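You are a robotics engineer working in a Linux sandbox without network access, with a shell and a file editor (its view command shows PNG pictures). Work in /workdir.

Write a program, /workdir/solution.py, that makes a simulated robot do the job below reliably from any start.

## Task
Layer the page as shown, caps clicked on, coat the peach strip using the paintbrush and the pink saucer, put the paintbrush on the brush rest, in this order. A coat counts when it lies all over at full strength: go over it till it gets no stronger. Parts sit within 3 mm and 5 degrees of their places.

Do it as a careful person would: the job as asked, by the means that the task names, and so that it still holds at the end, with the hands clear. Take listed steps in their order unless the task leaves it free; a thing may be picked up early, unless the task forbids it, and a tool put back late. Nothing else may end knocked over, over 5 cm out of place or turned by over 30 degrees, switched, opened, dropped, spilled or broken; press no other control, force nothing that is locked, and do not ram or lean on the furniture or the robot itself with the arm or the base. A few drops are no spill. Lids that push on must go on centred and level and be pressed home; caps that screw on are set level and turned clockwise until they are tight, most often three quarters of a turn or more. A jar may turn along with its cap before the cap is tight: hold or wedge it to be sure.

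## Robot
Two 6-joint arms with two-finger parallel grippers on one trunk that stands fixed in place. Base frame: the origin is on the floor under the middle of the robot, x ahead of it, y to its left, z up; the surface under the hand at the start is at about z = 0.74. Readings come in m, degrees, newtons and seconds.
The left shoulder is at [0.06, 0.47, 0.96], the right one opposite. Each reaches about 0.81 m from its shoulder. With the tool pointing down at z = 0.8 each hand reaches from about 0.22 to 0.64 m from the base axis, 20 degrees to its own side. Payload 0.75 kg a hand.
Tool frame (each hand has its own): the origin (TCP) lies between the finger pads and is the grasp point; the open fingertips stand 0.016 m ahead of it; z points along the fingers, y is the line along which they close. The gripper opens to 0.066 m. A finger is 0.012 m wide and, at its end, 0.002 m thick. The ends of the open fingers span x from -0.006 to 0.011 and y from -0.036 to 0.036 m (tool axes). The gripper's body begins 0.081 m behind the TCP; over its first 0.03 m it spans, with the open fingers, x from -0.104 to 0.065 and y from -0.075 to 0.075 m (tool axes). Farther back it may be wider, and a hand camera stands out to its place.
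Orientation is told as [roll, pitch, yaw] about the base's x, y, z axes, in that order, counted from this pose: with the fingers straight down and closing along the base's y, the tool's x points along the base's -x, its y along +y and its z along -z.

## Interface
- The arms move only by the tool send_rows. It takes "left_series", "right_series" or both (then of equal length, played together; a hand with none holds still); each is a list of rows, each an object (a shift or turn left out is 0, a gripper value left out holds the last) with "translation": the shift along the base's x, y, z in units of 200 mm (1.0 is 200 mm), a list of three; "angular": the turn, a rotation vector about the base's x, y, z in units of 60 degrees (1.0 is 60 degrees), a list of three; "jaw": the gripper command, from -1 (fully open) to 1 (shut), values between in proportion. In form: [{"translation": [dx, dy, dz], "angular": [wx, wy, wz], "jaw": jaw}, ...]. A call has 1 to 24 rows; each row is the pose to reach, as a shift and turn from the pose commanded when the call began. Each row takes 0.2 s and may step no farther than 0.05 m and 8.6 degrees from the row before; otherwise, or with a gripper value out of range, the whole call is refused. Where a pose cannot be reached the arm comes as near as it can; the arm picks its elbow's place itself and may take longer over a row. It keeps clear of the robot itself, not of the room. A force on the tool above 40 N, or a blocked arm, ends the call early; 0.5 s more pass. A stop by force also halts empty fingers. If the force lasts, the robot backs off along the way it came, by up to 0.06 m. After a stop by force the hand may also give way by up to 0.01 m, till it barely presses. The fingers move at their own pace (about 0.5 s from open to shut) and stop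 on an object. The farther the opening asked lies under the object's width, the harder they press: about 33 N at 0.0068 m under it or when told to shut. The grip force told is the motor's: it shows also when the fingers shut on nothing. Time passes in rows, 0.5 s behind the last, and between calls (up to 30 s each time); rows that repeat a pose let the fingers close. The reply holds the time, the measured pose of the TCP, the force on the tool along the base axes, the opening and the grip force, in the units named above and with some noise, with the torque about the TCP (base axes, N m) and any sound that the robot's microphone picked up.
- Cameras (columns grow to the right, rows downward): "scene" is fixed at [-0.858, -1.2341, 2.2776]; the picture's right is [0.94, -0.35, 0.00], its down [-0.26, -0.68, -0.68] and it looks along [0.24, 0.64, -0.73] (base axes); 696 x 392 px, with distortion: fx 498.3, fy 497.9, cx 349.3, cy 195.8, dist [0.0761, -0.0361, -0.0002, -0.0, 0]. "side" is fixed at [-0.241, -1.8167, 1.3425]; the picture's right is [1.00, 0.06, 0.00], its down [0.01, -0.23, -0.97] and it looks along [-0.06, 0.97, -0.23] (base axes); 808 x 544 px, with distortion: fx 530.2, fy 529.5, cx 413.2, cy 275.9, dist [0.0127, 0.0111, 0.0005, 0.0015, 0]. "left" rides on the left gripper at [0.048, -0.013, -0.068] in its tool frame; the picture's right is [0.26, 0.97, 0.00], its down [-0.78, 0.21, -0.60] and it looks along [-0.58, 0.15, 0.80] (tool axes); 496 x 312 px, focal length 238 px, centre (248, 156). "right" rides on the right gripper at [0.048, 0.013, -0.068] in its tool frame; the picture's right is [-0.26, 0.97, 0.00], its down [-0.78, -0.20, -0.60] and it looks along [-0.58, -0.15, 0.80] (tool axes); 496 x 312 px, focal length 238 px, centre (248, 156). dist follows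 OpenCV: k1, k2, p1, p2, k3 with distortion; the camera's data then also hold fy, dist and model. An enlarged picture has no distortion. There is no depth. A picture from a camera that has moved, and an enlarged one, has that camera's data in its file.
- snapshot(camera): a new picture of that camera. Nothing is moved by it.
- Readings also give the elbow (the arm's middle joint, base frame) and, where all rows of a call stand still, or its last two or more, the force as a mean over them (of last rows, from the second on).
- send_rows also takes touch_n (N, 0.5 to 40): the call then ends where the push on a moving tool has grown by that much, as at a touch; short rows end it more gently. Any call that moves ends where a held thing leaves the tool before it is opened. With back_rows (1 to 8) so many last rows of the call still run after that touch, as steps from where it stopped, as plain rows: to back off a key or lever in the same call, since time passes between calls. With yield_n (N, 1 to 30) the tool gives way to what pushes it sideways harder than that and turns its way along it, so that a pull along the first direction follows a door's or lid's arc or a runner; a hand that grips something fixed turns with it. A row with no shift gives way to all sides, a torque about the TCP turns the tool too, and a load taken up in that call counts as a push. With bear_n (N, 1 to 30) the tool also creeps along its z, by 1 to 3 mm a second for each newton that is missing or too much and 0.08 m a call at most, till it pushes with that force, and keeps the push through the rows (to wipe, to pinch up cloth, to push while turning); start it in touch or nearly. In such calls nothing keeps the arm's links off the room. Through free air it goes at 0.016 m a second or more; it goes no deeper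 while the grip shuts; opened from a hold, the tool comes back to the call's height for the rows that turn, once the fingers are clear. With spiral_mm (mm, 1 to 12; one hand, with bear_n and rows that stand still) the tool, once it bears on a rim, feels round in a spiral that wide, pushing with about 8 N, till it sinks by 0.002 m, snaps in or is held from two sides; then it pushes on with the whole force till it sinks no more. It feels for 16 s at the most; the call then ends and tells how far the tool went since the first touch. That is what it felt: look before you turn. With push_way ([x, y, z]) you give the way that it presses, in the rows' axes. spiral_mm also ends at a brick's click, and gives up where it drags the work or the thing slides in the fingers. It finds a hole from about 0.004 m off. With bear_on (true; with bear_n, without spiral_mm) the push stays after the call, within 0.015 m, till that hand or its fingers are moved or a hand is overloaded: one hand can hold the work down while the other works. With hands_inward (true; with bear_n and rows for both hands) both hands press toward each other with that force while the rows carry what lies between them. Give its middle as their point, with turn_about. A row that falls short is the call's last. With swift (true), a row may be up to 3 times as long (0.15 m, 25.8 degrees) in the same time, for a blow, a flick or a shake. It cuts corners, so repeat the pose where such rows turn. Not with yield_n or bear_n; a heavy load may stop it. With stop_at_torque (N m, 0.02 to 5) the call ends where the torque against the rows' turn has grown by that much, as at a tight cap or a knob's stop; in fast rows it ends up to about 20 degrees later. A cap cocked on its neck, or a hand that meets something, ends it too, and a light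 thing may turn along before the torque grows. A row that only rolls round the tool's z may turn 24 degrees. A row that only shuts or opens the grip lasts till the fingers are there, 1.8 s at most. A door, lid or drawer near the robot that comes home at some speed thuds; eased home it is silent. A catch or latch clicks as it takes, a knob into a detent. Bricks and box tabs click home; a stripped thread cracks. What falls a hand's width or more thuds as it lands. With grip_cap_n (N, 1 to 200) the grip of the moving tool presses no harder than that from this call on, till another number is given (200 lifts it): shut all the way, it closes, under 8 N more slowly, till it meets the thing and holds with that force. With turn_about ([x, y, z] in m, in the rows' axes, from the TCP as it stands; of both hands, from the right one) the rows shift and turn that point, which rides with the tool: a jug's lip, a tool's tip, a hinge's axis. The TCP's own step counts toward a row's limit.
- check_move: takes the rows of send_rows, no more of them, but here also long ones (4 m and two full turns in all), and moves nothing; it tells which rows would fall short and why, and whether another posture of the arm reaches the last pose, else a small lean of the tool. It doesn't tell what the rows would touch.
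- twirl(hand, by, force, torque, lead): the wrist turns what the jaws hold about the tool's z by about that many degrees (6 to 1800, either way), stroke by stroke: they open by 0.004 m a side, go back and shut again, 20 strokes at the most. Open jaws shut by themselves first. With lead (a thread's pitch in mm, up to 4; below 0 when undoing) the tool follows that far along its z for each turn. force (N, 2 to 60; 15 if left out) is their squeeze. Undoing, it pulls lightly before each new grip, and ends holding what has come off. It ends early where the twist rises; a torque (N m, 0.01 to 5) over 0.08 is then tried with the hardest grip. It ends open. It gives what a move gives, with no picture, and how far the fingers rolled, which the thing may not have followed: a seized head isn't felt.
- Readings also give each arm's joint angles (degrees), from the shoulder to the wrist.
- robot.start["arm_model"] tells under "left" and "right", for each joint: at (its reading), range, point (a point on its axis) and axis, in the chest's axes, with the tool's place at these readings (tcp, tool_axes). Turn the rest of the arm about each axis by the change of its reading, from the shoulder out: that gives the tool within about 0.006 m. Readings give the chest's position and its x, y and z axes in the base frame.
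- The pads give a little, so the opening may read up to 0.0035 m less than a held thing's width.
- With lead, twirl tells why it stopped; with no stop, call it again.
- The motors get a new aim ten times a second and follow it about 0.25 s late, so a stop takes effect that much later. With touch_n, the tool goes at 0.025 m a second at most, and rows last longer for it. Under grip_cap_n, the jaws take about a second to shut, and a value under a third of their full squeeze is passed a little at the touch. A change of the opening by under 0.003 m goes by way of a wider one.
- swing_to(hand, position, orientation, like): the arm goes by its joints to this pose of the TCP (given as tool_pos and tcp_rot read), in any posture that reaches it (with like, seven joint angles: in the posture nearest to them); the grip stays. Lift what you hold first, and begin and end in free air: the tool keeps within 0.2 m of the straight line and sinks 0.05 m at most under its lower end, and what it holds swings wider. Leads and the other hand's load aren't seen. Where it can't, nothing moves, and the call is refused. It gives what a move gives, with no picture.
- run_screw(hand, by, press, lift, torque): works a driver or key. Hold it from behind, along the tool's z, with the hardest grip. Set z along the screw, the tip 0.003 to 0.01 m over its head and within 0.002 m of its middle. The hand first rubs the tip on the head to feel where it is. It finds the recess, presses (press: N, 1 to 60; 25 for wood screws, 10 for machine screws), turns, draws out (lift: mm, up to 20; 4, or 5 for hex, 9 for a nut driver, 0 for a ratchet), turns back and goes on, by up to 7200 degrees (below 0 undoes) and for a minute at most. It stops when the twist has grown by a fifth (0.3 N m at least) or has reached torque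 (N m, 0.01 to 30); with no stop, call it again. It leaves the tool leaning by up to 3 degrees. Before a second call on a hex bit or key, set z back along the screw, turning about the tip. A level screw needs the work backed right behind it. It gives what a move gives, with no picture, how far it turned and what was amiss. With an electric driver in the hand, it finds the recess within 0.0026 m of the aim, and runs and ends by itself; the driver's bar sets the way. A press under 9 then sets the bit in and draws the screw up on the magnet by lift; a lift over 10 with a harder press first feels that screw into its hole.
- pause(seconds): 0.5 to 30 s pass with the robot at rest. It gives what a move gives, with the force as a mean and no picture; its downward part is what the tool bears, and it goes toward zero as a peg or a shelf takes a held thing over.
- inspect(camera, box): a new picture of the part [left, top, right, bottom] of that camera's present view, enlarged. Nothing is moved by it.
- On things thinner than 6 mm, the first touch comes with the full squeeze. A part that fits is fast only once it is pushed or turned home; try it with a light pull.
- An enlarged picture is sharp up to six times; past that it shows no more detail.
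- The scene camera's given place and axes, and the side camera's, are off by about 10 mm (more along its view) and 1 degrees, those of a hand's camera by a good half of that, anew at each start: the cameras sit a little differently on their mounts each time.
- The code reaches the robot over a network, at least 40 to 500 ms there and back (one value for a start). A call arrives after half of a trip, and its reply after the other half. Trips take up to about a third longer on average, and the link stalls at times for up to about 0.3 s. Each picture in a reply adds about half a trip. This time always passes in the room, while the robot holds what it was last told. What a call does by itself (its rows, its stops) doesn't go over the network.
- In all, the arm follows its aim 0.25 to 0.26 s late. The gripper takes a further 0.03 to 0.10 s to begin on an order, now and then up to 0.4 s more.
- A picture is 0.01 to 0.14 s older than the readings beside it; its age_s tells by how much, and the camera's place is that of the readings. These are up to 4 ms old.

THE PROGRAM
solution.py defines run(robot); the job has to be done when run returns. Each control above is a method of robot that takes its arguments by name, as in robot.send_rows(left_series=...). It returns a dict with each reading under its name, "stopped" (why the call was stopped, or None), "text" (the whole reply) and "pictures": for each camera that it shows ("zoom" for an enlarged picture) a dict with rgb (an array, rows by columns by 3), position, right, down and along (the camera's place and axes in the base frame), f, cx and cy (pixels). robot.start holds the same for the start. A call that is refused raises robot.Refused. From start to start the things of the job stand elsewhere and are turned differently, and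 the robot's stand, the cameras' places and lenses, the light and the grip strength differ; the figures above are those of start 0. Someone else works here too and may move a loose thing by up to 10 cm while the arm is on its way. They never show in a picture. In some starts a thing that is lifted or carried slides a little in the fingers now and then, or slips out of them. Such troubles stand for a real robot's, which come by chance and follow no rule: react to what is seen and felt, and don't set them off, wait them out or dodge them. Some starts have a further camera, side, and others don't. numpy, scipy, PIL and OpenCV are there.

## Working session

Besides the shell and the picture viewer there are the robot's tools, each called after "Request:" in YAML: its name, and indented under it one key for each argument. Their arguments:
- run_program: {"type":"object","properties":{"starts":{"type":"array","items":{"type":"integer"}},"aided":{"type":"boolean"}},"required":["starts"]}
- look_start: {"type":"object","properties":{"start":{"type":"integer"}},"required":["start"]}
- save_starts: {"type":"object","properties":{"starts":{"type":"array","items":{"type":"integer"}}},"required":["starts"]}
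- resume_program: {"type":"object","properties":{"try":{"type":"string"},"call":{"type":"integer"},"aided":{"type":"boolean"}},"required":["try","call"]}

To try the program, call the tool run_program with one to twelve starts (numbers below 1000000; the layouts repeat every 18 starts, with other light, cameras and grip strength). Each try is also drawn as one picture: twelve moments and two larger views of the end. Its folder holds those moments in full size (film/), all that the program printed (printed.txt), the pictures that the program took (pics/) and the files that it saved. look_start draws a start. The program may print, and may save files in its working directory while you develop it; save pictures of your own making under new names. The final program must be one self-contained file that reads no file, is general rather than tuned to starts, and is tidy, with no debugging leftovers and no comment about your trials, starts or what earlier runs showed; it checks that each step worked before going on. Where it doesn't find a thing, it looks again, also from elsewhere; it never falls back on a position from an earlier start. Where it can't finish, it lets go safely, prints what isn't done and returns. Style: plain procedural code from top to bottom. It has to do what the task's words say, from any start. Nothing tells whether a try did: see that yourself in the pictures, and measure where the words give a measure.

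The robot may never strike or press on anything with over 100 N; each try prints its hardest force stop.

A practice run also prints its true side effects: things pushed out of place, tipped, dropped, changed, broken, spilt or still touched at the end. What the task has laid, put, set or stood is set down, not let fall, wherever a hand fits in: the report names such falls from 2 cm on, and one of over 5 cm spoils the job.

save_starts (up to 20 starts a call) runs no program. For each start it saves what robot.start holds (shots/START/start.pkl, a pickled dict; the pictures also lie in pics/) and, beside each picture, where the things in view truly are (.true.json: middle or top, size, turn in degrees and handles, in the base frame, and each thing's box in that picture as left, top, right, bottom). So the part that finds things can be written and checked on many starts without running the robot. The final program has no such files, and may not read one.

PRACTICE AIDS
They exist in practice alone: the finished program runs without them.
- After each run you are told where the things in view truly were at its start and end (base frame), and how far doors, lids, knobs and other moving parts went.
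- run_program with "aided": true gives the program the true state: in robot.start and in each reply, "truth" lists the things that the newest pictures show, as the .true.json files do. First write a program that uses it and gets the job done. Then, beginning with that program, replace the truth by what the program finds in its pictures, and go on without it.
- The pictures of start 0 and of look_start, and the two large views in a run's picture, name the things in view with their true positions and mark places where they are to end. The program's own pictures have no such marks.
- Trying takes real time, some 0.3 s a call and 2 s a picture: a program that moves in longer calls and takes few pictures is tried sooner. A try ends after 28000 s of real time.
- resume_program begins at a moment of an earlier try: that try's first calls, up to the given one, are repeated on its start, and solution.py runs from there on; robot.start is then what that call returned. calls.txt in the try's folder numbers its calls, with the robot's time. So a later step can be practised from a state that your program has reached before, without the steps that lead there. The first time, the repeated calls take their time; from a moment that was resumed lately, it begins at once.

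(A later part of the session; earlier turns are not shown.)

```bash
cd /workdir; cat src/60_handling.py src/70_strips.py src/80_caps.py
```

```text
# ---------------------------------------------------------------- picking and placing

def grasp(point, yaw, pitch, lowest):
    """The tool's pose with the pads' middle line through point and the fingertips' lowest corner at that height."""
    tool = hand_pose(point, yaw, pitch) @ pose([-PAD_MIDDLE, 0, 0])
    return tool @ pose([0, 0, (carry(tool, FINGER_TIP)[:, 2].min() - lowest) / np.cos(pitch)])


def ease(arm, tool, points, heights):
    """How easily the hand, given by these points, comes down to that pose: up to 2; minus infinity if it can't.

    A pose like one at which something has failed counts less.
    """
    spare = slack(arm, tool)
    if spare > 0:
        spare = min(spare, slack(arm, shifted(tool, HOVER * UP)))
    free = room(heights, carry(tool, points)) if spare > 0 else -1
    if free < 0:
        return -np.inf
    failures = sum(abs((failed - tool)[:3] * [1, 1, 1, 15]).max() < 0.2 for failed in world.failures)
    return 0.8 * np.sqrt(min(spare / (15 * DEG), 1)) + 1.2 * np.sqrt(min(free / (6 * MM), 1)) - 0.6 * failures


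def best(plans):
    return max((plan for plan in plans if plan and plan.score > -np.inf), key=lambda plan: plan.score, default=None)


def see_before_gripping(arm, thing):
    """Find the thing under the hand. Returns how it lies off the pose it was thought to have."""
    view, place = look(arm), thing.pose[:3, 3]
    sight(view)
    if thing.kind == "cap":
        turning = 8 if abs(thing.pose[2, 2]) < 0.5 else 0.1
        fit = locate([look(arm, place)], thing, thing.pose, np.r_[3 * MM, 3 * MM, 0.15 * MM, 0.1 * DEG, 0.1 * DEG, turning * DEG], 20, pose(place))
    else:
        doubt = np.r_[3 * MM, 3 * MM, 0.4 * MM, DEG, 0.3 * DEG, 1.5 * DEG] if thing is world.brush else spread(3, 1.5)
        fit = locate([view], thing, thing.pose, doubt, 9)
    if not fit.seen:
        thing.lost = True
        raise Setback("the %s has moved" % NAMES[thing.kind])
    return fit.moved


def take(plan):
    """Pick up plan.thing with plan.arm at plan.tool, coming with the fingers plan.width apart."""
    arm, thing = plan.arm, plan.thing
    make_way(arm)
    arm.jaw = max(plan.width, 0.038)
    travel(arm, shifted(plan.tool, HOVER * UP))
    moved = see_before_gripping(arm, thing)
    thing.pose, tool = moved @ thing.pose, moved @ plan.tool
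    if norm(tool[:3, 3] - plan.tool[:3, 3]) > 8 * MM:
        raise Setback("the %s has moved" % NAMES[thing.kind])
    arm.jaw = plan.width
    world.failures.append(plan.tool)
    move(arm, shifted(tool, 0.012 * UP), step=0.01)
    if settle(arm, shifted(tool, 0.012 * UP), 2 * MM, FINGER_TIP) > 6 * MM:
        raise Setback("the hand doesn't get to the " + NAMES[thing.kind])
    move(arm, tool, step=0.005)
    settle(arm, tool, MM, FINGER_TIP, 3)
    if push(arm) > TOUCH:
        send(arm, [command_for(arm, told_joints(arm), AT_REST)])
    set_jaw(arm, 0, 10 if thing.kind in STRIP_WIDTH else 200)
    if abs(opening(arm) + 0.002 - WIDTH[thing.kind]) > 0.005:
        thing.lost = True
        let_go(arm, plan.width)
        raise Setback("the fingers missed the " + NAMES[thing.kind])
    world.failures.pop()
    arm.held, arm.source = thing, Record(pose=thing.pose, tool=tool, width=plan.width)
    arm.grip = inverse(thing.pose) @ tool @ pose(difference(tool, where(arm))[:3] * [1, 0, 1])


def fit_grip(arm, view, grips, pivot, doubt):
    """Find how the held thing sits in the fingers: near one of these grips, but for a slip about the pivot (tool's frame)."""
    thing, tool, fits = arm.held, where(arm), []
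    for grip, (more, reach) in product(grips, ((0.5, 9), (1, 20), (2, 30))):
        fit = locate([view], thing, tool @ inverse(grip), doubt * more, reach, tool @ pivot)
        fit.score = fit.count - 1.5 * norm(difference(tool @ pivot, fit.moved @ tool @ pivot) / doubt) ** 2
        fits.append(fit)
    fit = best(fit for fit in fits if fit.seen)
    if not fit:
        raise Setback("the %s sits badly in the fingers" % NAMES[thing.kind])
    thing.pose, arm.grip = fit.pose, inverse(fit.pose) @ tool


def see_held(arm):
    """Look at a strip or a cap in the fingers. Returns the view."""
    view = look(arm)
    sight(view)
    if arm.held.kind == "cap":
        view = look(arm, arm.held.pose[:3, 3] - 0.015 * UP)
    fit_grip(arm, view, [arm.grip], pose(), np.array([3 * MM, 0.6 * MM, 3 * MM, DEG, 4 * DEG, DEG]))
    return view


def let_go(arm, width):
    """Open the fingers to that width and draw them up and clear, along their pads."""
    if arm.held:
        arm.held.pose, arm.held = where(arm) @ inverse(arm.grip), None
    set_jaw(arm, width)
    across = where(arm)[:3, 1]
    move(arm, within_reach(arm, shifted(where(arm), HOVER * (UP - across[2] * across))), step=0.012)


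def set_down(arm, tool, width):
    """Carry what is held till the tool is at that pose, and let go of it."""
    travel(arm, shifted(tool, 0.012 * UP))
    settle(arm, shifted(tool, 0.012 * UP), 2 * MM)
    move(arm, tool, step=0.004)
    let_go(arm, width)


def put_back(arm):
    """Set what is held down where it came from."""
    thing = arm.held
    if thing:
        laying = thing is world.brush and plan_laying(arm.source.pose, arm.grip, relief(thing))
        set_down(arm, laying.tool if laying else shifted(arm.source.tool, 2 * MM * UP), arm.source.width)
        thing.lost = True


def keep_trying(step, *arguments):
    """Do the step; after a setback, empty the hands and begin it again."""
    for attempt in range(8):
        try:
            for arm in (world.left, world.right) if attempt else ():
                put_back(arm)
            return step(*arguments)
        except Setback as setback:
            reason = str(setback)
    raise Trouble(reason)


# ---------------------------------------------------------------- the strips

def lies_at(strip, frame):
    return norm(carry(strip.pose, strip.points) - carry(frame, strip.points)).max() < 0.003


def plan_strip(strip, source, seat):
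    """The best way to take the strip from the source pose to the seat, or None."""
    width = min(WIDEST, STRIP_WIDTH[strip.kind] + 0.014)
    heights, points, plans = relief(strip), hand_points(width), []
    for arm, x, pitch, deep in product((world.left, world.right), (-0.064, -0.03, 0.0, 0.04), range(0, 51, 10), (1, 0)):
        lowest = -(1.2 + 4.8 * np.sin(pitch * DEG)) * MM if deep else 0.7 * MM
        grip, drop = grasp([x, 0, LAYER / 2], 0, pitch * DEG, lowest), 1.2 * MM - min(lowest, -0.8 * MM)
        score = ease(arm, source @ grip, points, heights) + ease(arm, shifted(seat @ grip, drop * UP), points, heights)
        score += 2 * deep - abs(pitch - 10) / (40 if deep else 15) - 8 * x - norm(source[:2, 3] - seat[:2, 3])
        plans.append(Record(score=score, arm=arm, thing=strip, tool=source @ grip, width=width, seat=seat, drop=drop))
    return best(plans)


def move_strip(plan):
    """Take a strip and lower it to its seat, its holes over the posts."""
    arm, strip, seat = plan.arm, plan.thing, plan.seat
    take(plan)
    tops = [post.pose[2, 3] + POST_FREE for post in world.posts if abs(post.pose[1, 3] - seat[1, 3]) < 0.01]
    for _ in range(4):
        travel(arm, shifted(seat @ arm.grip, (0.05 - seat[2, 3]) * UP))
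        see_held(arm)
        holes = carry(inverse(arm.grip), [[-POST_X, 0, 0], [POST_X, 0, 0]])
        settle(arm, shifted(seat @ arm.grip, (max(tops, default=0.03) + 0.003 - seat[2, 3]) * UP), points=holes)
        move(arm, shifted(seat @ arm.grip, plan.drop * UP), step=0.004)
        if carry(where(arm), holes)[:, 2].max() < seat[2, 3] + plan.drop + 0.004:
            break
        move(arm, shifted(where(arm), 0.02 * UP), step=0.01)
    else:
        raise Setback("the %s doesn't go over its posts" % NAMES[strip.kind])
    let_go(arm, min(WIDEST, STRIP_WIDTH[strip.kind] + 0.010))
    strip.lost, view = True, look(arm)
    sight(view)
    fit = locate([view], strip, seat, spread(3, 1.5), 9)
    strip.pose = fit.pose
    if not (fit.seen and lies_at(strip, seat)):
        raise Setback("the %s doesn't lie in its place" % NAMES[strip.kind])
    strip.pose, strip.lost = seat, False


def lay_layer(level):
    """Lay the strips of one layer. Where no one arm reaches all the way, a strip goes by way of another place."""
    kind, places = LAYERS[level]
    strips = [strip for strip in world.strips if strip.kind == kind]
    seats = [pose([0, y, PAGE_TOP + level * LAYER]) for y in places]
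    for _ in range(8):
        for strip in strips:
            seek(strip)
        empty = [seat for seat in seats if not any(lies_at(strip, seat) for strip in strips)]
        loose = [strip for strip in strips if not any(lies_at(strip, seat) for seat in seats)]
        if not empty:
            return
        stops = [pose([0, y, PAGE_TOP]) for _, y in SUPPLY] + [pose([0, y, seats[0][2, 3]]) for y in (-POST_Y, POST_Y)]
        stops = [stop for stop in stops if (height_over(relief(*world.posts)[0], carry(stop, strips[0].points)) > -MM).all()]
        plan = (best(plan_strip(strip, strip.pose, seat) for strip, seat in product(loose, empty))
                or best(plan_strip(strip, strip.pose, empty[0]) for strip in strips if strip not in loose)
                or best(plan_strip(strip, strip.pose, stop) for strip, stop in product(loose, stops)
                        if plan_strip(strip, stop, empty[0])))
        if not plan:
            break
        move_strip(plan)
    raise Trouble("no arm can bring the %s to its place" % NAMES[kind])


# ---------------------------------------------------------------- the caps

CAP_PITCHES = (0, 10, 20, 27, 34, 40, 45, -15, -30)
CAP_OPENINGS, CAP_RELEASE = (0.03, 0.023), 0.021


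def cap_grasp(middle, yaw, pitch, above):
    """The tool's pose on an upright cap, with the fingertips that far above its bottom."""
    return grasp(middle + (above / 2 + 0.5 * MM) * UP, yaw, pitch * DEG, middle[2] - 6 * MM + above)


def turn_to_cap(arm, middle, pitch, above, widths, heights):
    """The best heading and opening of the hand at an upright cap."""
    plans = []
    for width, yaw in product(widths, range(-150, 151, 15)):
        tool = cap_grasp(middle, bearing(middle - arm.shoulder) + yaw * DEG, pitch, above)
        score = ease(arm, tool, hand_points(width), heights) - abs(yaw) / 400 + 50 * (width - widths[0])
        plans.append(Record(score=score, arm=arm, tool=tool, width=width, pitch=pitch, above=above))
    return best(plans)


def ways_to_seat(post):
    """How the arms could hold a cap on this post, the best way first."""
    heights, middle = relief(post), post.pose[:3, 3] + 6 * MM * UP
    ways = [turn_to_cap(arm, middle, pitch, above, [CAP_RELEASE], heights)
            for arm, pitch, above in product((world.right, world.left), CAP_PITCHES[:-2], (3.5 * MM, 5 * MM))]
    for way in filter(None, ways):
        way.score -= (way.pitch / 40) ** 2 + 150 * way.above
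    return sorted(filter(None, ways), key=lambda way: -way.score)


def plan_seating(cap, ways):
    """The best way to take this cap straight to its post, or None."""
    heights, plans = relief(cap), []
    for way in ways if tilt(cap.pose) < 20 * DEG else ():
        plan = turn_to_cap(way.arm, cap.pose[:3, 3], way.pitch, way.above, CAP_OPENINGS, heights)
        if plan:
            plan.score, plan.thing, plan.way = plan.score + way.score, cap, way
            plans.append(plan)
    return best(plans)


def free_spots(heights, arms, count=8):
    """Places on the bare board with room for a cap and the fingers, as near to these arms as can be."""
    ring = turned(((0, 0), (12, 0)), 8)
    spots = [np.array([x, y, BOARD_TOP]) for x, y in product(np.arange(-0.13, 0.131, 0.02), np.arange(-0.4, 0.401, 0.02))]
    spots = [spot for spot in spots if (abs(height_at(heights[::len(ROOMS) - 1], spot + ring) - BOARD_TOP) < MM).all()]
    return sorted(spots, key=lambda spot: max(abs(norm(spot[:2] - arm.shoulder[:2]) - 0.45) for arm in arms))[:count]


def takes_for_standing(arm, cap, heights):
    """Ways to grip a cap, each with the hand's pitch at which it is then set down nearer to upright."""
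    middle, axis = cap.pose[:3, 3], cap.pose[:3, 2]
    if axis[2] > 0.5:
        plans = [turn_to_cap(arm, middle, pitch, 3 * MM, CAP_OPENINGS, heights) for pitch in CAP_PITCHES]
        return [(plan, plan.pitch) for plan in plans if plan]
    lying, takes = axis[2] > -0.5, []
    yaws = bearing(axis) + np.arange(4) * np.pi / 2 if lying else np.arange(0, 360, 20) * DEG
    for yaw, pitch, width, along in product(yaws, (-42, -34, -25, -15, 0, 20, 30, 40, 48), CAP_OPENINGS, (0, 2 * MM * lying)):
        tool = grasp(middle + along * axis, yaw, pitch * DEG, middle[2] - 5 * MM)
        score = ease(arm, tool, hand_points(width), heights) + 50 * (width - CAP_OPENINGS[0]) - 50 * along
        plan = Record(score=score, tool=tool, width=width, pitch=pitch)
        way = round(-axis @ rz(yaw)[:, 0]) if lying else np.sign(pitch)
        takes += [(plan, pitch - way * by) for by in (0, 65, 75, 85) if -42 <= pitch - way * by <= 48 and score > -np.inf]
    return takes


def plan_standing(cap, seater):
    """The best way to turn a cap toward upright, or to bring it where that arm can get at it; None if there is none."""
    heights, plans = relief(cap), []
    for arm in (world.right, world.left):
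        takes = takes_for_standing(arm, cap, heights)
        takes = sorted(takes, key=lambda take: take[0].score + abs(take[0].pitch - take[1]) / 25, reverse=True)[:12]
        for spot, (plan, pitch), yaw in product(free_spots(heights, (arm, seater)), takes, range(-120, 121, 30)):
            tool = hand_pose(spot, bearing(spot - arm.shoulder) + yaw * DEG, pitch * DEG)
            held = tool @ inverse(plan.tool) @ cap.pose
            lowest = min(carry(held, CAP)[:, 2].min(), carry(tool, FINGER_TIP)[:, 2].min())
            tool = shifted(tool, np.r_[spot[:2] - held[:2, 3], BOARD_TOP + 1.5 * MM - lowest])
            score = plan.score + ease(arm, tool, hand_points(CAP_OPENINGS[-1]), heights) - abs(yaw) / 400 - (pitch / 60) ** 2
            score += abs(plan.pitch - pitch) / 25 - 8 * max(norm(spot[:2] - seater.shoulder[:2]), 0.5)
            plans.append(Record(score=score, arm=arm, thing=cap, tool=plan.tool, width=plan.width, goal=tool))
    return best(plans)


def seat_cap(plan, post):
    """Take a cap and press it on the post till it clicks."""
    arm, cap = plan.arm, plan.thing
    take(plan)
    seat = pose(post.pose[:3, 3] + 6 * MM * UP, plan.way.tool[:3, :3] @ arm.grip[:3, :3].T)
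    for offset in np.array([(0, 0, 0), (0, 0, 0), (1.5, 0, 0), (-1.5, 0, 0)]) * MM:
        travel(arm, shifted(seat @ arm.grip, 0.022 * UP))
        view = see_held(arm)
        if height_over(relief(cap, post)[0], carry(seat @ arm.grip, hand_points(opening(arm)))).min() < 0:
            break
        fit = locate([view], post, post.pose, np.r_[MM, MM, 0.5 * MM, np.full(3, 0.1 * DEG)], 13)
        goal = shifted(seat @ arm.grip, offset + (fit.pose - post.pose)[:3, 3] * fit.seen)
        settle(arm, shifted(goal, 0.011 * UP), points=carry(inverse(arm.grip), [-6 * MM * UP]))
        world.sounds = []
        move(arm, shifted(goal, 0.004 * UP), step=0.003)
        press(arm, goal, 12)
        if world.sounds[-1:] != ["snap"] and where(arm)[2, 3] < goal[2, 3] + 0.004:
            press(arm, goal, 22)
        if world.sounds[-1:] == ["snap"]:
            let_go(arm, CAP_RELEASE)
            cap.pose, post.cap = seat, cap
            return
        move(arm, shifted(where(arm), 0.015 * UP), step=0.005)
    world.failures.append(plan.way.tool)
    raise Setback("a cap doesn't click on its post")


def stock_caps():
    """Look closely at all that may be a cap, and search the table if that leaves none."""
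    for cap in loose_caps():
        if cap.lost:
            world.caps.remove(cap)
            note_caps(look_around(cap.pose[:3, 3]))
    for arm in (None, world.right, world.left, world.right):
        if arm:
            note_caps(tour(arm))
        for cap in loose_caps():
            if not cap.checked:
                check_cap(cap)
        if loose_caps():
            return
    raise Trouble("no more caps are to be found")


def cap_post(post):
    ways = ways_to_seat(post)
    if not ways:
        raise Trouble("a post is out of reach")
    ways = [way for way in ways if way.score > ways[0].score - 0.8]
    for _ in range(6):
        stock_caps()
        caps = sorted(loose_caps(), key=lambda cap: tilt(cap.pose) + norm(cap.pose[:2, 3] - ways[0].arm.shoulder[:2]))
        plan = best(plan_seating(cap, ways[:8]) for cap in caps)
        if plan:
            return seat_cap(plan, post)
        plan = next(filter(None, (plan_standing(cap, ways[0].arm) for cap in caps)), None)
        if not plan:
            break
        take(plan)
        set_down(plan.arm, plan.goal, CAP_OPENINGS[-1])
        plan.thing.checked = False
    raise Trouble("the caps that are left can't be gripped")
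```

```bash
cd /workdir; cat src/85_brush.py src/87_paint.py src/90_job.py; cat dev/xf.py dev/hooks.py dev/t34.py dev/lib.py dev/v2.py
```

```text
# ---------------------------------------------------------------- the brush

BRUSH_OPENING, BRUSH_RELEASE = 0.03, 0.022
SHALLOW, DEEP = (6 * MM, 4.5 * MM), (8.5 * MM, 7.5 * MM)


def brush_pose(place, yaw, slope=0.0):
    return pose(place, rz(yaw) @ ry(slope))


def level_brush(frame):
    return brush_pose(frame[:3, 3], bearing(frame[:, 0]), -np.arcsin(frame[2, 0]))


def rolled(grip, degrees):
    """The grip, rolled about the handle."""
    return pose(rotation=rx(degrees * DEG)) @ grip


def centred(grip, roll):
    """The grip with the handle midway between the pads and along them, rolled by that many degrees."""
    handle = inverse(grip)
    return rolled(inverse(pose(handle[:3, 3] * [1, 0, 1], ry(np.arctan2(-handle[2, 0], handle[0, 0])))), roll)


def roll_of(grip):
    return np.arctan2(grip[2, 1], abs(grip[1, 1])) * np.sign(grip[1, 1]) / DEG


def brush_grips(xs, pitches, depths, ways=(1,)):
    """Poses of the tool in the brush's frame; pitches are counted toward the bristles, from across the handle."""
    return [Record(tool=grasp(np.array([x, 0, 0]), (way < 0) * np.pi, way * pitch * DEG, -below), x=x, pitch=pitch, score=100 * below)
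            for x, pitch, below, way in product(xs, pitches, depths, ways)]


def rate_grips(frame, grips, heights):
    """Plans to take a brush that lies at that pose, one for each of these grips that can be had."""
    plans, points = [], hand_points(BRUSH_OPENING)
    for grip in grips:
        tool = level_brush(frame) @ grip.tool
        score = grip.score + ease(world.right, tool, points, heights)
        plans.append(Record(score=score, arm=world.right, thing=world.brush, tool=tool, width=BRUSH_OPENING, grip=grip))
    return sorted((plan for plan in plans if plan.score > -np.inf), key=lambda plan: -plan.score)


def plan_laying(frame, grip, heights):
    """The best pose of the tool to lay the brush there, so nearly flat that it settles flat; None if there is none."""
    plans, points = [], hand_points(BRUSH_RELEASE)
    for askew, drop in product((0, 0.3, 0.6), (1, 2.5, 4, 7)):
        tool = shifted(frame @ rolled(grip, -askew * roll_of(grip)), drop * MM * UP)
        plans.append(Record(score=ease(world.right, tool, points, heights) - askew - drop / 5, tool=tool))
    return best(plans)


def lay_brush(frame):
    arm = world.right
    plan = plan_laying(frame, arm.grip, relief(world.brush))
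    if not plan:
        raise Setback("the paintbrush has shifted in the fingers")
    set_down(arm, plan.tool, BRUSH_RELEASE)
    see_brush()


def see_brush():
    """Find the brush anew from above."""
    brush = world.brush
    view = look_at(world.right, brush.pose[:3, 3], 0.22)
    fit = locate([view], brush, level_brush(brush.pose), np.r_[4 * MM, 3 * MM, MM, 5 * DEG, 2 * DEG, 3 * DEG], 9)
    brush.pose, brush.lost = fit.pose, not fit.seen
    lay_flat(brush)
    seek(brush)


def carrying_grips(heights):
    """Grips with which the brush can be taken from level ground and laid across the empty supports of a strip."""
    grips = brush_grips((0.015, 0, -0.015, -0.076), (15, 30, 45), SHALLOW)
    for grip in grips:
        layings = [plan_laying(ON_SUPPORTS, rolled(grip.tool, roll), heights) for roll in (-30, 30)]
        grip.score += min(laying.score if laying else -3 for laying in layings) - 12 * abs(grip.x - 0.005)
    return [grip for grip in grips if plan_laying(ON_SUPPORTS, grip.tool, heights)]


def clear_places(heights):
    """Poses in which the brush would lie flat, with a score for how far it is from all else."""
    bare = [cv2.distanceTransform(np.uint8(abs(heights[0] - ground) < MM), cv2.DIST_L2, 3) * CELL for ground in (BOARD_TOP, 0)]
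    places = []
    for x, y, yaw in product(np.arange(-0.08, 0.101, 0.02), np.arange(-0.54, -0.19, 0.015), range(-45, 106, 15)):
        for ground, clearances in zip((BOARD_TOP, 0), bare):
            frame = brush_pose([x, y, ground + 6.5 * MM], yaw * DEG)
            ends = carry(frame, np.linspace([-0.096, 0, 0], BRUSH_TIP, 12))
            clearance = height_at(clearances, ends).min()
            if clearance > 0.014 and abs(ends[:, 0]).max() < 0.17 and ends[:, 1].min() > -0.56:
                places.append((min(clearance, 0.04) * 60, frame))
    return sorted(places, key=lambda pair: -pair[0])


def move_brush_aside():
    """Lay the brush flat on a clear spot."""
    brush, arm = world.brush, world.right
    seek(brush)
    grips = brush_grips((0.015, 0, 0.03, -0.02, 0.045, -0.04), (0, 15, -15, 30, -30), (7.5 * MM, *SHALLOW), (1, -1))
    for grip in grips:
        grip.score -= 15 * abs(grip.x - 0.015) + abs(grip.pitch) / 40 + 0.4 * grip.score
    heights, points, plans = relief(brush), hand_points(BRUSH_OPENING), []
    takes = rate_grips(brush.pose, grips, heights)[:10]
    later_grips = sorted(carrying_grips(relief(brush, *world.strips, *world.caps)), key=lambda grip: -grip.score)[:6]
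    for clear, frame in clear_places(heights)[:80]:
        for later, plan in product(rate_grips(frame, later_grips, heights)[:1], takes):
            goal = frame @ plan.grip.tool
            goal = shifted(goal, max(1.5 * MM, frame[2, 3] - 5.5 * MM - carry(goal, FINGER_TIP)[:, 2].min()) * UP)
            plans.append(Record(score=plan.score + clear + later.score + ease(arm, goal, points, heights), take=plan, goal=goal))
    plan = best(plans)
    if not plan:
        raise Trouble("the paintbrush can't be gripped")
    take(plan.take)
    set_down(arm, plan.goal, BRUSH_OPENING)
    see_brush()


# ---------------------------------------------------------------- painting

PAINT_TOP, STROKE_END, STROKE_LANES = PAGE_TOP + 3 * LAYER, 0.061, (-7 * MM, 12 * MM)
FULL_STRENGTH = 0.78


def aim_brush(surface, grip, yaws, slopes, heights):
    """The best pose of the brush's tip, pressed lightly on the surface's origin, with the tool's pose as seen from the tip."""
    aims, hold = [], pose(-BRUSH_TIP) @ grip
    points = np.vstack([hand_points(WIDTH["brush"]), carry(inverse(grip), HANDLE)])
    for yaw, slope in product(yaws, slopes):
        tip = surface @ brush_pose(-0.011 * np.sin(slope * DEG) * UP, yaw * DEG, slope * DEG)
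        score = ease(world.right, tip @ hold, points, heights) - abs(yaw - yaws[0]) / 150 - abs(slope - slopes[0]) / 25
        aims.append(Record(score=score, tip=tip, hold=hold))
    return best(aims)


def stroke_ends(grip, heights):
    """The aims of the brush at the far and the near end of a stroke; None for one that is out of reach."""
    return [aim_brush(pose([x, 0, PAINT_TOP]), grip, yaws, (35, 30, 25), heights)
            for x, yaws in ((STROKE_END, (50, 40, 60, 30, 70)), (-STROKE_END, (70, 80, 60, 90, 50)))]


def painting_grips(heights):
    """Deep grips with which the strip is in reach and the brush can be laid on its rest, whichever way the handle rolls."""
    grips = brush_grips((-0.017, -0.076), (45, 38, 30), DEEP)
    for grip, roll in product(grips, (-30, 30)):
        tool = rolled(grip.tool, roll)
        needs = [stroke_ends(tool, heights)[0], plan_laying(ON_REST, tool, heights)]
        grip.score += sum(need.score if need else -5 for need in needs) / 2 + 20 * grip.x
    return [grip for grip in grips if grip.score > max(grip.score for grip in grips) - 1.5]


def take_for_painting():
    """Take the brush deep between the fingers. For that it has to lie high: on its rest, or else on the supports."""
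    brush = world.brush
    for _ in range(6):
        seek(brush)
        heights, flat = relief(brush), abs(brush.pose[2, 2]) > np.cos(15 * DEG)
        plan = flat and best(rate_grips(brush.pose, painting_grips(heights), heights))
        if plan:
            return take(plan)
        plan = flat and best(rate_grips(brush.pose, carrying_grips(heights), heights))
        if plan:
            take(plan)
            show_brush()
            lay_brush(ON_SUPPORTS)
        else:
            move_brush_aside()
    raise Trouble("the paintbrush can't be gripped for painting")


def watch_page():
    """Bring the left hand to where its camera sees the whole page and what is held beside it."""
    arm = world.left
    post = within_reach(arm, hand_pose([0, 0.24, 0.22], -90 * DEG, 8 * DEG))
    if norm(where(arm)[:3, 3] - post[:3, 3]) > 0.02:
        arm.jaw = WIDEST
        travel(arm, post)


def show_brush():
    """Let the left camera find how the brush sits in the fingers. Returns whether there is paint on the bristles.

    The handle has six sides, and under load it rolls till two of them lie against the pads.
    """
    arm = world.right
    unrolled = centred(arm.grip, 0)
    travel(arm, within_reach(arm, brush_pose([0.03, -0.11, 0.06], 20 * DEG, 25 * DEG) @ pose(-BRUSH_TIP) @ unrolled))
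    watch_page()
    sight(look(world.left))
    view = look(world.left, carry(where(arm) @ inverse(arm.grip), [0.1, 0, 0]), 0.2)
    fit_grip(arm, view, [rolled(unrolled, roll) for roll in (0, -30, 30)], inverse(unrolled) @ pose([unrolled[0, 3], 0, 0]),
             np.array([4 * MM, 1.2 * MM, 2 * MM, 3 * DEG, 4 * DEG, 0.7 * DEG]))
    inside = fill(np.zeros(view.fingers.shape, np.uint8), view, carry(world.brush.pose, BRISTLES)) > 0
    arm.grip = centred(arm.grip, 30 * np.clip(round(roll_of(arm.grip) / 30), -1, 1))
    return np.sum(cue(view, "paint")[inside] > 30) > 0.25 * inside.sum()


def shades():
    """How light the coat is against the bare ends of the strip, in six patches along either edge."""
    view = look(world.left, [0, 0, PAINT_TOP], 0.26)
    coated, bare = (from_above(view, xs * MM, np.r_[-22:-11, 12:23] * MM, PAINT_TOP)[0][..., 1:].sum(-1)
                    for xs in (np.arange(-73.5, 74), np.r_[-97:-78, 79:98]))
    return cv2.resize(coated, (2, 6), interpolation=cv2.INTER_AREA) / np.percentile(bare, 65)


def dip(deeper):
    """Press the bristles flat in the saucer, and work them to and fro."""
    arm, saucer = world.right, world.saucer
    seek(saucer)
    doubt = np.r_[4 * MM, 4 * MM, 0.1 * MM, 0.3 * DEG, 0.3 * DEG, 0.1 * DEG]
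    fit = locate([look_at(arm, saucer.pose[:3, 3], 0.21)], saucer, saucer.pose, doubt, 13)
    saucer.pose, saucer.lost = fit.pose, not fit.seen
    seek(saucer)
    pool = pose(carry(saucer.pose, -deeper * UP), turn(np.cross(UP, saucer.pose[:3, 2])))
    yaws = bearing(pool[:3, 3] - arm.shoulder) / DEG + np.array([0, 25, -25, 50, -50, 75, -75])
    aim = aim_brush(pool, arm.grip, yaws, (52, 46, 40, 34), relief(world.brush, saucer))
    if not aim:
        raise Trouble("the saucer is out of the brush's reach")
    travel(arm, shifted(aim.tip @ aim.hold, 0.025 * UP))
    move(arm, *[aim.tip @ pose([0, by * MM, 0]) @ aim.hold for by in (0, 8, -8, 8, -8, 0)], step=0.009)
    move(arm, shifted(where(arm), HOVER * UP), step=0.012)


def stroke(deeper):
    """Brush down one side of the strip and up the other, three times over."""
    arm = world.right
    ends = stroke_ends(arm.grip, relief(world.brush))
    if not all(ends):
        raise Setback("the paintbrush has shifted in the fingers")
    corners = [shifted(ends[end].tip, [0, STROKE_LANES[lane], -deeper]) for end, lane in ((0, 0), (0, 1), (1, 1), (1, 0))]
    tips, hold = corners[:1], ends[0].hold
    for corner in 3 * (corners[1:] + corners[:1]):
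        tips += between(tips[-1], corner, 0.012, 5 * DEG)
    travel(arm, shifted(tips[0] @ hold, 0.02 * UP))
    move(arm, *[within_reach(arm, tip @ hold) for tip in tips], step=0.016)
    move(arm, shifted(where(arm), HOVER * UP), step=0.012)


def coat_strip():
    """Dip and brush till the coat is dark all along the strip and gets no stronger; press harder where a round adds nothing."""
    take_for_painting()
    show_brush()
    before, deeper = shades(), 0
    for _ in range(14):
        dip(deeper)
        if show_brush():
            stroke(deeper / 4)
            show_brush()
        now = shades()
        if (before - now).max() < 0.05:
            if now.max() < FULL_STRENGTH:
                return
            deeper = min(deeper + 2 * MM, 8 * MM)
        before = now
    print("The coat may not be at full strength everywhere.")


def rest_brush():
    """Lay the brush on its rest, and see that it lies there."""
    if not world.right.held:
        seek(world.brush)
        if lies_on(world.brush, ON_REST):
            return
        take_for_painting()
        show_brush()
    lay_brush(ON_REST)
    if not lies_on(world.brush, ON_REST):
        raise Setback("the paintbrush doesn't lie on its rest")


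# ---------------------------------------------------------------- the job

def set_up(robot):
    world.robot, world.reply, world.sounds, world.failures = robot, robot.start, [], []
    world.left, world.right = make_arm("left", -1), make_arm("right", 1)
    lay_out_board()
    for arm in (world.left, world.right):
        swing(arm, told_joints(arm))


def survey():
    views = calibrate_arm(world.right)
    find(world.brush, views)
    find(world.saucer, views)
    note_caps(views + calibrate_arm(world.left))


def clear_brush():
    seek(world.brush)
    if not lies_on(world.brush, ON_REST):
        move_brush_aside()


def check_page():
    """See that every post has its cap, and cap it anew if not."""
    park(world.right)
    watch_page()
    sight(look(world.left))
    views = {side: look(world.left, [side * POST_X, 0, 0.04], 0.15) for side in (1, -1)}
    for post in filter(lambda post: post.cap, world.posts):
        view = views[np.sign(post.pose[0, 3])]
        inside = fill(np.zeros(view.fingers.shape, np.uint8), view, carry(post.cap.pose, CAP)) & ~view.fingers > 0
        if np.sum(brassiness(view.rgb)[inside] > 0.35) < 0.3 * inside.sum():
            post.cap.lost, post.cap = True, None
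    for post in filter(lambda post: not post.cap, world.posts):
        cap_post(post)


def withdraw():
    for arm in (world.right, world.left):
        put_back(arm)
        park(arm)


def run(robot):
    set_up(robot)
    steps = [("finding the things", survey), ("getting the paintbrush out of the way", clear_brush)]
    steps += [("laying the %s layer" % kind, lay_layer, level) for level, (kind, _) in enumerate(LAYERS)]
    steps += [("capping post %d" % number, cap_post, post) for number, post in enumerate(world.posts, 1)]
    steps += [("checking the page", check_page), ("coating the peach strip", coat_strip), ("laying the paintbrush on its rest", rest_brush)]
    try:
        while steps:
            keep_trying(*steps[0][1:])
            steps.pop(0)
    except (Trouble, robot.Refused) as trouble:
        print("Stopped: %s. Not done: %s." % (trouble, "; ".join(step[0] for step in steps)))
    try:
        keep_trying(withdraw)
    except (Trouble, robot.Refused) as trouble:
        print("The arms are not drawn back: %s." % trouble)
def tr(tag,J=None,cam='right',use=False):
    J=DBG.J if J is None else J
    r=world.robot.snapshot(camera=cam); T={t['name']:t for t in r.get('truth',[])}; arm=world.right
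    if 'paintbrush' not in T or 'paintbrush bristles' not in T:
        if cam!='left': return tr(tag,J,'scene' if cam=='right' else 'left',use)
        return say('T',tag,'unseen')
    b,h=T['paintbrush'],T['paintbrush bristles']; c=np.array(b['centre'])-J; p=np.array(h['pivot'])-J; W=where(arm)
    x=(p-c)/norm(p-c); y=np.array(h['axis'],float); y-=x*(x@y); y/=norm(y); y*=np.sign(y@W[:3,1])
    B=pose(p-x*.096,np.array([x,y,np.cross(x,y)]).T); I=inverse(W)@B
    say('T',tag,'pivot',(p*1e3).round().astype(int),'bend',h['now'],'slope %.0f'%(-np.arcsin(x[2])/DEG),'pitch %.1f'%(np.arcsin(I[2,0])/DEG),'roll %.0f'%(np.arcsin(I[1,2])/DEG),'err',((p-carry(W@inverse(arm.grip),[.096,0,0]))*1e3).round(1) if arm.held else '')
    if use: arm.grip=inverse(B)@W
    return pose(-BRUSH_TIP)@arm.grip
DBG.J=(.4385,.05,.74)
DBG.deep=1; DBG.most=12
import builtins
LOG=open('log.txt','w'); DBG.short=[]
def print(*a,**k):
    builtins.print(*a,file=LOG,flush=True,**k); s=' '.join(map(str,a))
    if any(w in s for w in ('SETBACK','TROUBLE','Stopped','may not','not drawn')): builtins.print(s[:110])
_locate2=locate
def locate(views,thing,frame,*a,**k):
    f=_locate(views,thing,frame,*a,**k); who=sys._getframe(1).f_code.co_name
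    if who not in('fit_cap','fit_grip') and sys._getframe(2).f_code.co_name!='find': say('  loc',who[:12],thing.kind,six(difference(frame,f.pose)),f.count,'%.2f'%f.share,f.seen)
    return f
_fit_grip=fit_grip
def fit_grip(arm,*a):
    g=arm.grip; _fit_grip(arm,*a)
    if arm.held.kind!='brush': say('  grip',arm.held.kind,six(difference(inverse(g),inverse(arm.grip))))
_run2=run
def run(robot):
    J=[t['centre'] for t in robot.start.get('truth',[]) if 'journal' in t['name']]
    if J: DBG.J=(J[0][0],J[0][1],.74); DBG.tr=tr
    _run2(robot)

# ================= debug hooks
import pickle, copy, time, os
import sys,types
_m=types.ModuleType('rec'); _m.Record=Record; Record.__module__='rec'; sys.modules['rec']=_m
np.set_printoptions(precision=4,suppress=True,linewidth=200)
DBG=Record(n=0,calls=0,views=[],truth=None)
class Spy:
    def __init__(s,r): s.r=r; s.start=r.start; s.Refused=r.Refused
    def __getattr__(s,k):
        f=getattr(s.r,k)
        def g(**a):
            r=f(**a); DBG.calls+=1
            if 'truth' in r: DBG.truth=r['truth']
            if r.get('stopped'): print('  [%d] STOPPED'%DBG.calls,r['stopped'])
            for l in r.get('text','').split('\n'):
                if any(w in l.lower() for w in('sound','heard','click','thud','out of reach')): print('  [%d]'%DBG.calls,l[:200])
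            return r
        return g
_view_of=view_of
def view_of(arm,picture):
    v=_view_of(arm,picture); v.n=DBG.calls
    w=copy.deepcopy({k:x for k,x in vars(world).items() if k not in('robot','reply','views')}) if getattr(DBG,'deep',0) else None
    pickle.dump(dict(picture=picture,arm=arm,width=v.width,world=w,truth=DBG.truth),open('v%04d.pkl'%DBG.calls,'wb'))
    return v
_sight=sight
def sight(view,*a,**k):
    e=view.eye.copy(); ok=_sight(view,*a,**k); arm=view.arm
    d=difference(e,arm.sightings[-1][1]) if ok else np.zeros(6); d2=difference(view.eye,arm.sightings[-1][1]) if ok else d
    if getattr(DBG,'loud',0) or (ok and len(arm.sightings)>9 and norm(d[:3])>.0015) or not ok: print('  [%d] sight'%view.n,arm.name,ok,six(d),'left',six(d2))
    return ok
def showcal(arm): print(arm.name,'off',(arm.offsets/DEG).round(2),'sh',arm.shoulder.round(4),'mount',((arm.mount-arm.told_mount)[:3,3]*1e3).round(1),(turn_vector(arm.mount[:3,:3]@arm.told_mount[:3,:3].T)/DEG).round(2))
def ckpt(name=''):
    print('CKPT',name,DBG.calls); pickle.dump({k:x for k,x in vars(world).items() if k!='robot'},open('ckpt%d.pkl'%DBG.calls,'wb'))
def restore(robot,run,n):
    import glob
    world.sounds=[]; world.failures=[]; vars(world).update(pickle.load(open((glob.glob('/workdir/runs/%s/ckpt%d.pkl'%(run,n)) or glob.glob('/workdir/runs/%s*/ckpt%d.pkl'%(run,n)))[0],'rb'))); world.robot=Spy(robot); DBG.calls=n
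def truth(name,cam='scene'):
    r=world.robot.snapshot(camera=cam)
    for t in r.get('truth',[]):
        if name in t['name']: print('   T',t['name'],t.get('centre'),t.get('yaw'),t.get('tilt'),t.get('foot_top_z'),t.get('now',''))
def state(arm,tag=''):
    r=world.reply; T=where(arm); print('  [%d]'%DBG.calls,tag,(T[:3,3]*1e3).round(1),'F',r[arm.name+'_ft_force'],r.get(arm.name+'_mean force'),'w',opening(arm),r[arm.name+'_finger_force'])
def six(d): return np.r_[d[:3]*1e3,d[3:]/DEG].round(1)
def P(T): return (T[:3,3]*1e3).round().astype(int)
def say(*a): print('[%d]'%DBG.calls,*a)
_locate=locate
def locate(views,thing,frame,*a,**k):
    f=_locate(views,thing,frame,*a,**k); who=sys._getframe(1).f_code.co_name
    if who not in('fit_cap',) and not(who=='fit_grip' and (not f.seen or thing.kind!='brush' and a[1]!=20)) and sys._getframe(2).f_code.co_name!='find' or 0: say('  loc',who[:12],thing.kind,six(difference(frame,f.pose)),f.count,'%.2f'%f.share,f.seen)
    return f
_settle=settle
def settle(arm,*a,**k):
    n=DBG.calls; r=_settle(arm,*a,**k); say('  settle %.1f mm'%(r*1e3),DBG.calls-n); return r
_take=take
def take(plan):
    T=plan.tool; z=T[:3,2]; yaw=bearing(T[:,1])-np.pi/2
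    say('TAKE',plan.arm.name,plan.thing.kind,P(plan.thing.pose),'tilt %d'%(tilt(plan.thing.pose)/DEG),'yaw %d pitch %d'%(wrap(yaw)/DEG,np.arcsin(z@rz(yaw)[:,0])/DEG),'w',plan.width,'score %.2f'%plan.score)
    _take(plan); say('  held',opening(plan.arm),six(difference(inverse(plan.thing.pose)@plan.tool,plan.arm.grip)))
_press=press
def press(arm,goal,force):
    z=where(arm)[2,3]-goal[2,3]; _press(arm,goal,force); say('  press',force,'from %.1f'%(z*1e3),'to',((where(arm)-goal)[:3,3]*1e3).round(1),world.reply.get(arm.name+'_mean force'),world.sounds)
_let_go=let_go
def let_go(arm,w): state(arm,'let go'); _let_go(arm,w)
_check_cap=check_cap
def check_cap(cap):
    old=list(world.caps); _check_cap(cap); new=[c for c in world.caps if c not in old]
    say('check',P(cap.pose),'->',[(P(c.pose),round(tilt(c.pose)/DEG),round(bearing(c.pose[:,2])/DEG)) for c in new])
_find=find
def find(thing,views):
    r=_find(thing,views); say('FIND',thing.kind,r,P(thing.pose),round(bearing(thing.pose[:,0])/DEG),round(tilt(thing.pose)/DEG)); return r
def _si(s,m): Exception.__init__(s,m); say('SETBACK' if isinstance(s,Setback) else 'TROUBLE',m)
Setback.__init__=_si; Trouble.__init__=_si
_keep=keep_trying
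def keep_trying(step,*a):
    say('STEP',step.__name__,[x if isinstance(x,int) else P(x.pose) for x in a],'t=%d'%world.reply['clock']); r=_keep(step,*a); ckpt(); return r
DBG.deep=1
_shades=shades
def shades():
    s=_shades(); say('  shades',' '.join('%d/%d'%tuple(r*100) for r in s)); return s
_stroke=stroke
def stroke(deeper):
    say('STROKE',deeper,[(e and (round(bearing(e.tip[:,0])/DEG),round(tilt(e.tip)/DEG),round(float(e.score),1))) for e in stroke_ends(world.right.grip,relief(world.brush))]); _stroke(deeper)
_show_brush=show_brush
def show_brush():
    r=_show_brush(); g=world.right.grip; say('SHOWN loaded',r,'grip',P(g),'pitch %.1f'%(np.arcsin(g[0,2])/DEG),'roll %.0f'%roll_of(g),'w',opening(world.right))
    if getattr(DBG,'tr',0): DBG.tr('shown')
    return r
_run=run
def run(robot): _run(Spy(robot))
DBG.setbacks=0; DBG.most=99
def _si(s,m):
    Exception.__init__(s,m); say('SETBACK' if isinstance(s,Setback) else 'TROUBLE',m); DBG.setbacks+=1
    if DBG.setbacks>DBG.most: raise SystemExit
Setback.__init__=_si; Trouble.__init__=_si
def restore_view(robot,run,n):
    import glob
    vars(world).update(pickle.load(open(glob.glob('/workdir/runs/%s*/v%04d.pkl'%(run,n))[0],'rb'))['world']); world.robot=Spy(robot); world.reply=robot.start; DBG.calls=n
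from v import *
import re
def truth_of(v,name,J):
    return [(np.array(t['centre'])-J,t) for t in v.truth or [] if t['name']==name]
def cases(runs):
    for r in runs:
        J=None
        L=open(rundir(r)+'/log.txt').read().split('\n')
        for l in L:
            m=re.match(r'\[(\d+)\]\s+(loc see_before_g|grip|loc move_strip) (black|blue|peach)',l)
            if not m: continue
            v=wv(r,int(m[1])); j=[t for t in v.truth if 'journal' in t['name']]
            if j: J=np.array([*j[0]['centre'][:2],.74])
            if J is None: J=pickle.load(open('truth18.pkl','rb'))[int(r.split('start')[1])%18][1]
            yield r,int(m[1]),m[2][-6:],m[3],v,J
RUNS=['059_start%d'%k for k in (1,2,3,4,5,8,10,13,14)]
if __name__=='__main__':
  for r,n,what,kind,v,J in cases(RUNS):
    if what!='grip': continue
    arm=v.arm; s=arm.held; c,t=min(truth_of(v,kind+' strip',J),key=lambda p:norm(p[0]-s.pose[:3,3]))
    e=lambda:((carry(s.pose,[0,0,.002])-c)*1e3).round(1)
    e0=e(); sight(v); e1=e(); lib_where=v.tool; import lib; lib.where=lambda a:v.tool
    try: fit_grip(arm,v,[arm.grip],pose(),np.array([3*MM,.6*MM,3*MM,DEG,4*DEG,DEG]))
    except Setback: print('FAIL',end=' ')
    print(r[9:],n,arm.name[0],kind,'prior',e1,'fit',e(),'tilt %.1f/%s'%(tilt(s.pose)/DEG,t['tilt']))
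import glob,json,pickle,sys,time,__main__
exec(''.join(open(f).read() for f in sorted(glob.glob('/workdir/src/*.py'))))
import sys,types
_m=types.ModuleType('rec'); _m.Record=Record; Record.__module__='rec'; sys.modules['rec']=_m
from mont import montage
def heading(f): return bearing(f[:,0])
np.set_printoptions(precision=4,suppress=True,linewidth=200)
def draw(view,things,covers=None,sc=1,fingers=False,reach=3):
    im=cv2.resize(view.rgb[...,::-1].clip(0,255).astype(np.uint8),None,fx=sc,fy=sc,interpolation=cv2.INTER_CUBIC)
    for t in things:
        for u in outline(view,carry(t.pose,t.points),5/sc)[1]: cv2.circle(im,tuple(np.int32((u+.5)*sc)),0 if sc>1 else 1,(0,255,0),-1)
        if covers is not None:
            for u in trace(view,t,t.pose,reach,covers)[1]: cv2.circle(im,tuple(np.int32((u+.5)*sc)),1,(0,0,255),-1)
    if fingers: e=cv2.Canny(cv2.resize(view.fingers.astype(np.uint8)*255,None,fx=sc,fy=sc),50,100)>0; im[e]=(255,0,255)
    cv2.putText(im,str(getattr(view,'n','')),(3,14),0,.5,(0,255,255),1)
    return im
def rundir(run): return (glob.glob('/workdir/runs/%s'%run) or sorted(glob.glob('/workdir/runs/%s*'%run)))[-1]
def loadview(run,n,arm=None):
    d=pickle.load(open(rundir(run)+'/v%04d.pkl'%n,'rb'))
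    if d.get('world'): vars(world).update(d['world'])
    a=arm or d['arm']; vars(a).setdefault('held',None); world.reply={a.name+'_gripper_width':d['width']}; v=view_of(a,d['picture']); v.n=n; v.truth=d['truth']; return v
def nums(run): return [int(f[-8:-4]) for f in sorted(glob.glob(rundir(run)+'/v*.pkl'))]
def show(ims,cols=3,sc=1,name='a'): cv2.imwrite('/workdir/view/%s.png'%name,montage(ims,cols,sc))
def showcal(arm): print(arm.name,'off',(arm.offsets/DEG).round(2),'sh',arm.shoulder.round(4),'mount',((arm.mount-arm.told_mount)[:3,3]*1e3).round(1),(turn_vector(arm.mount[:3,:3]@arm.told_mount[:3,:3].T)/DEG).round(2))
def six(d): return np.r_[d[:3]*1e3,d[3:]/DEG].round(2)
from v import *
ims=[]
for a in sys.argv[1:]:
    r,n=a.split(':'); v=wv(r,int(n)); im=draw(v,[t for t in [world.board,world.page]+world.strips],sc=1); ims.append(im)
show(ims,3)
```

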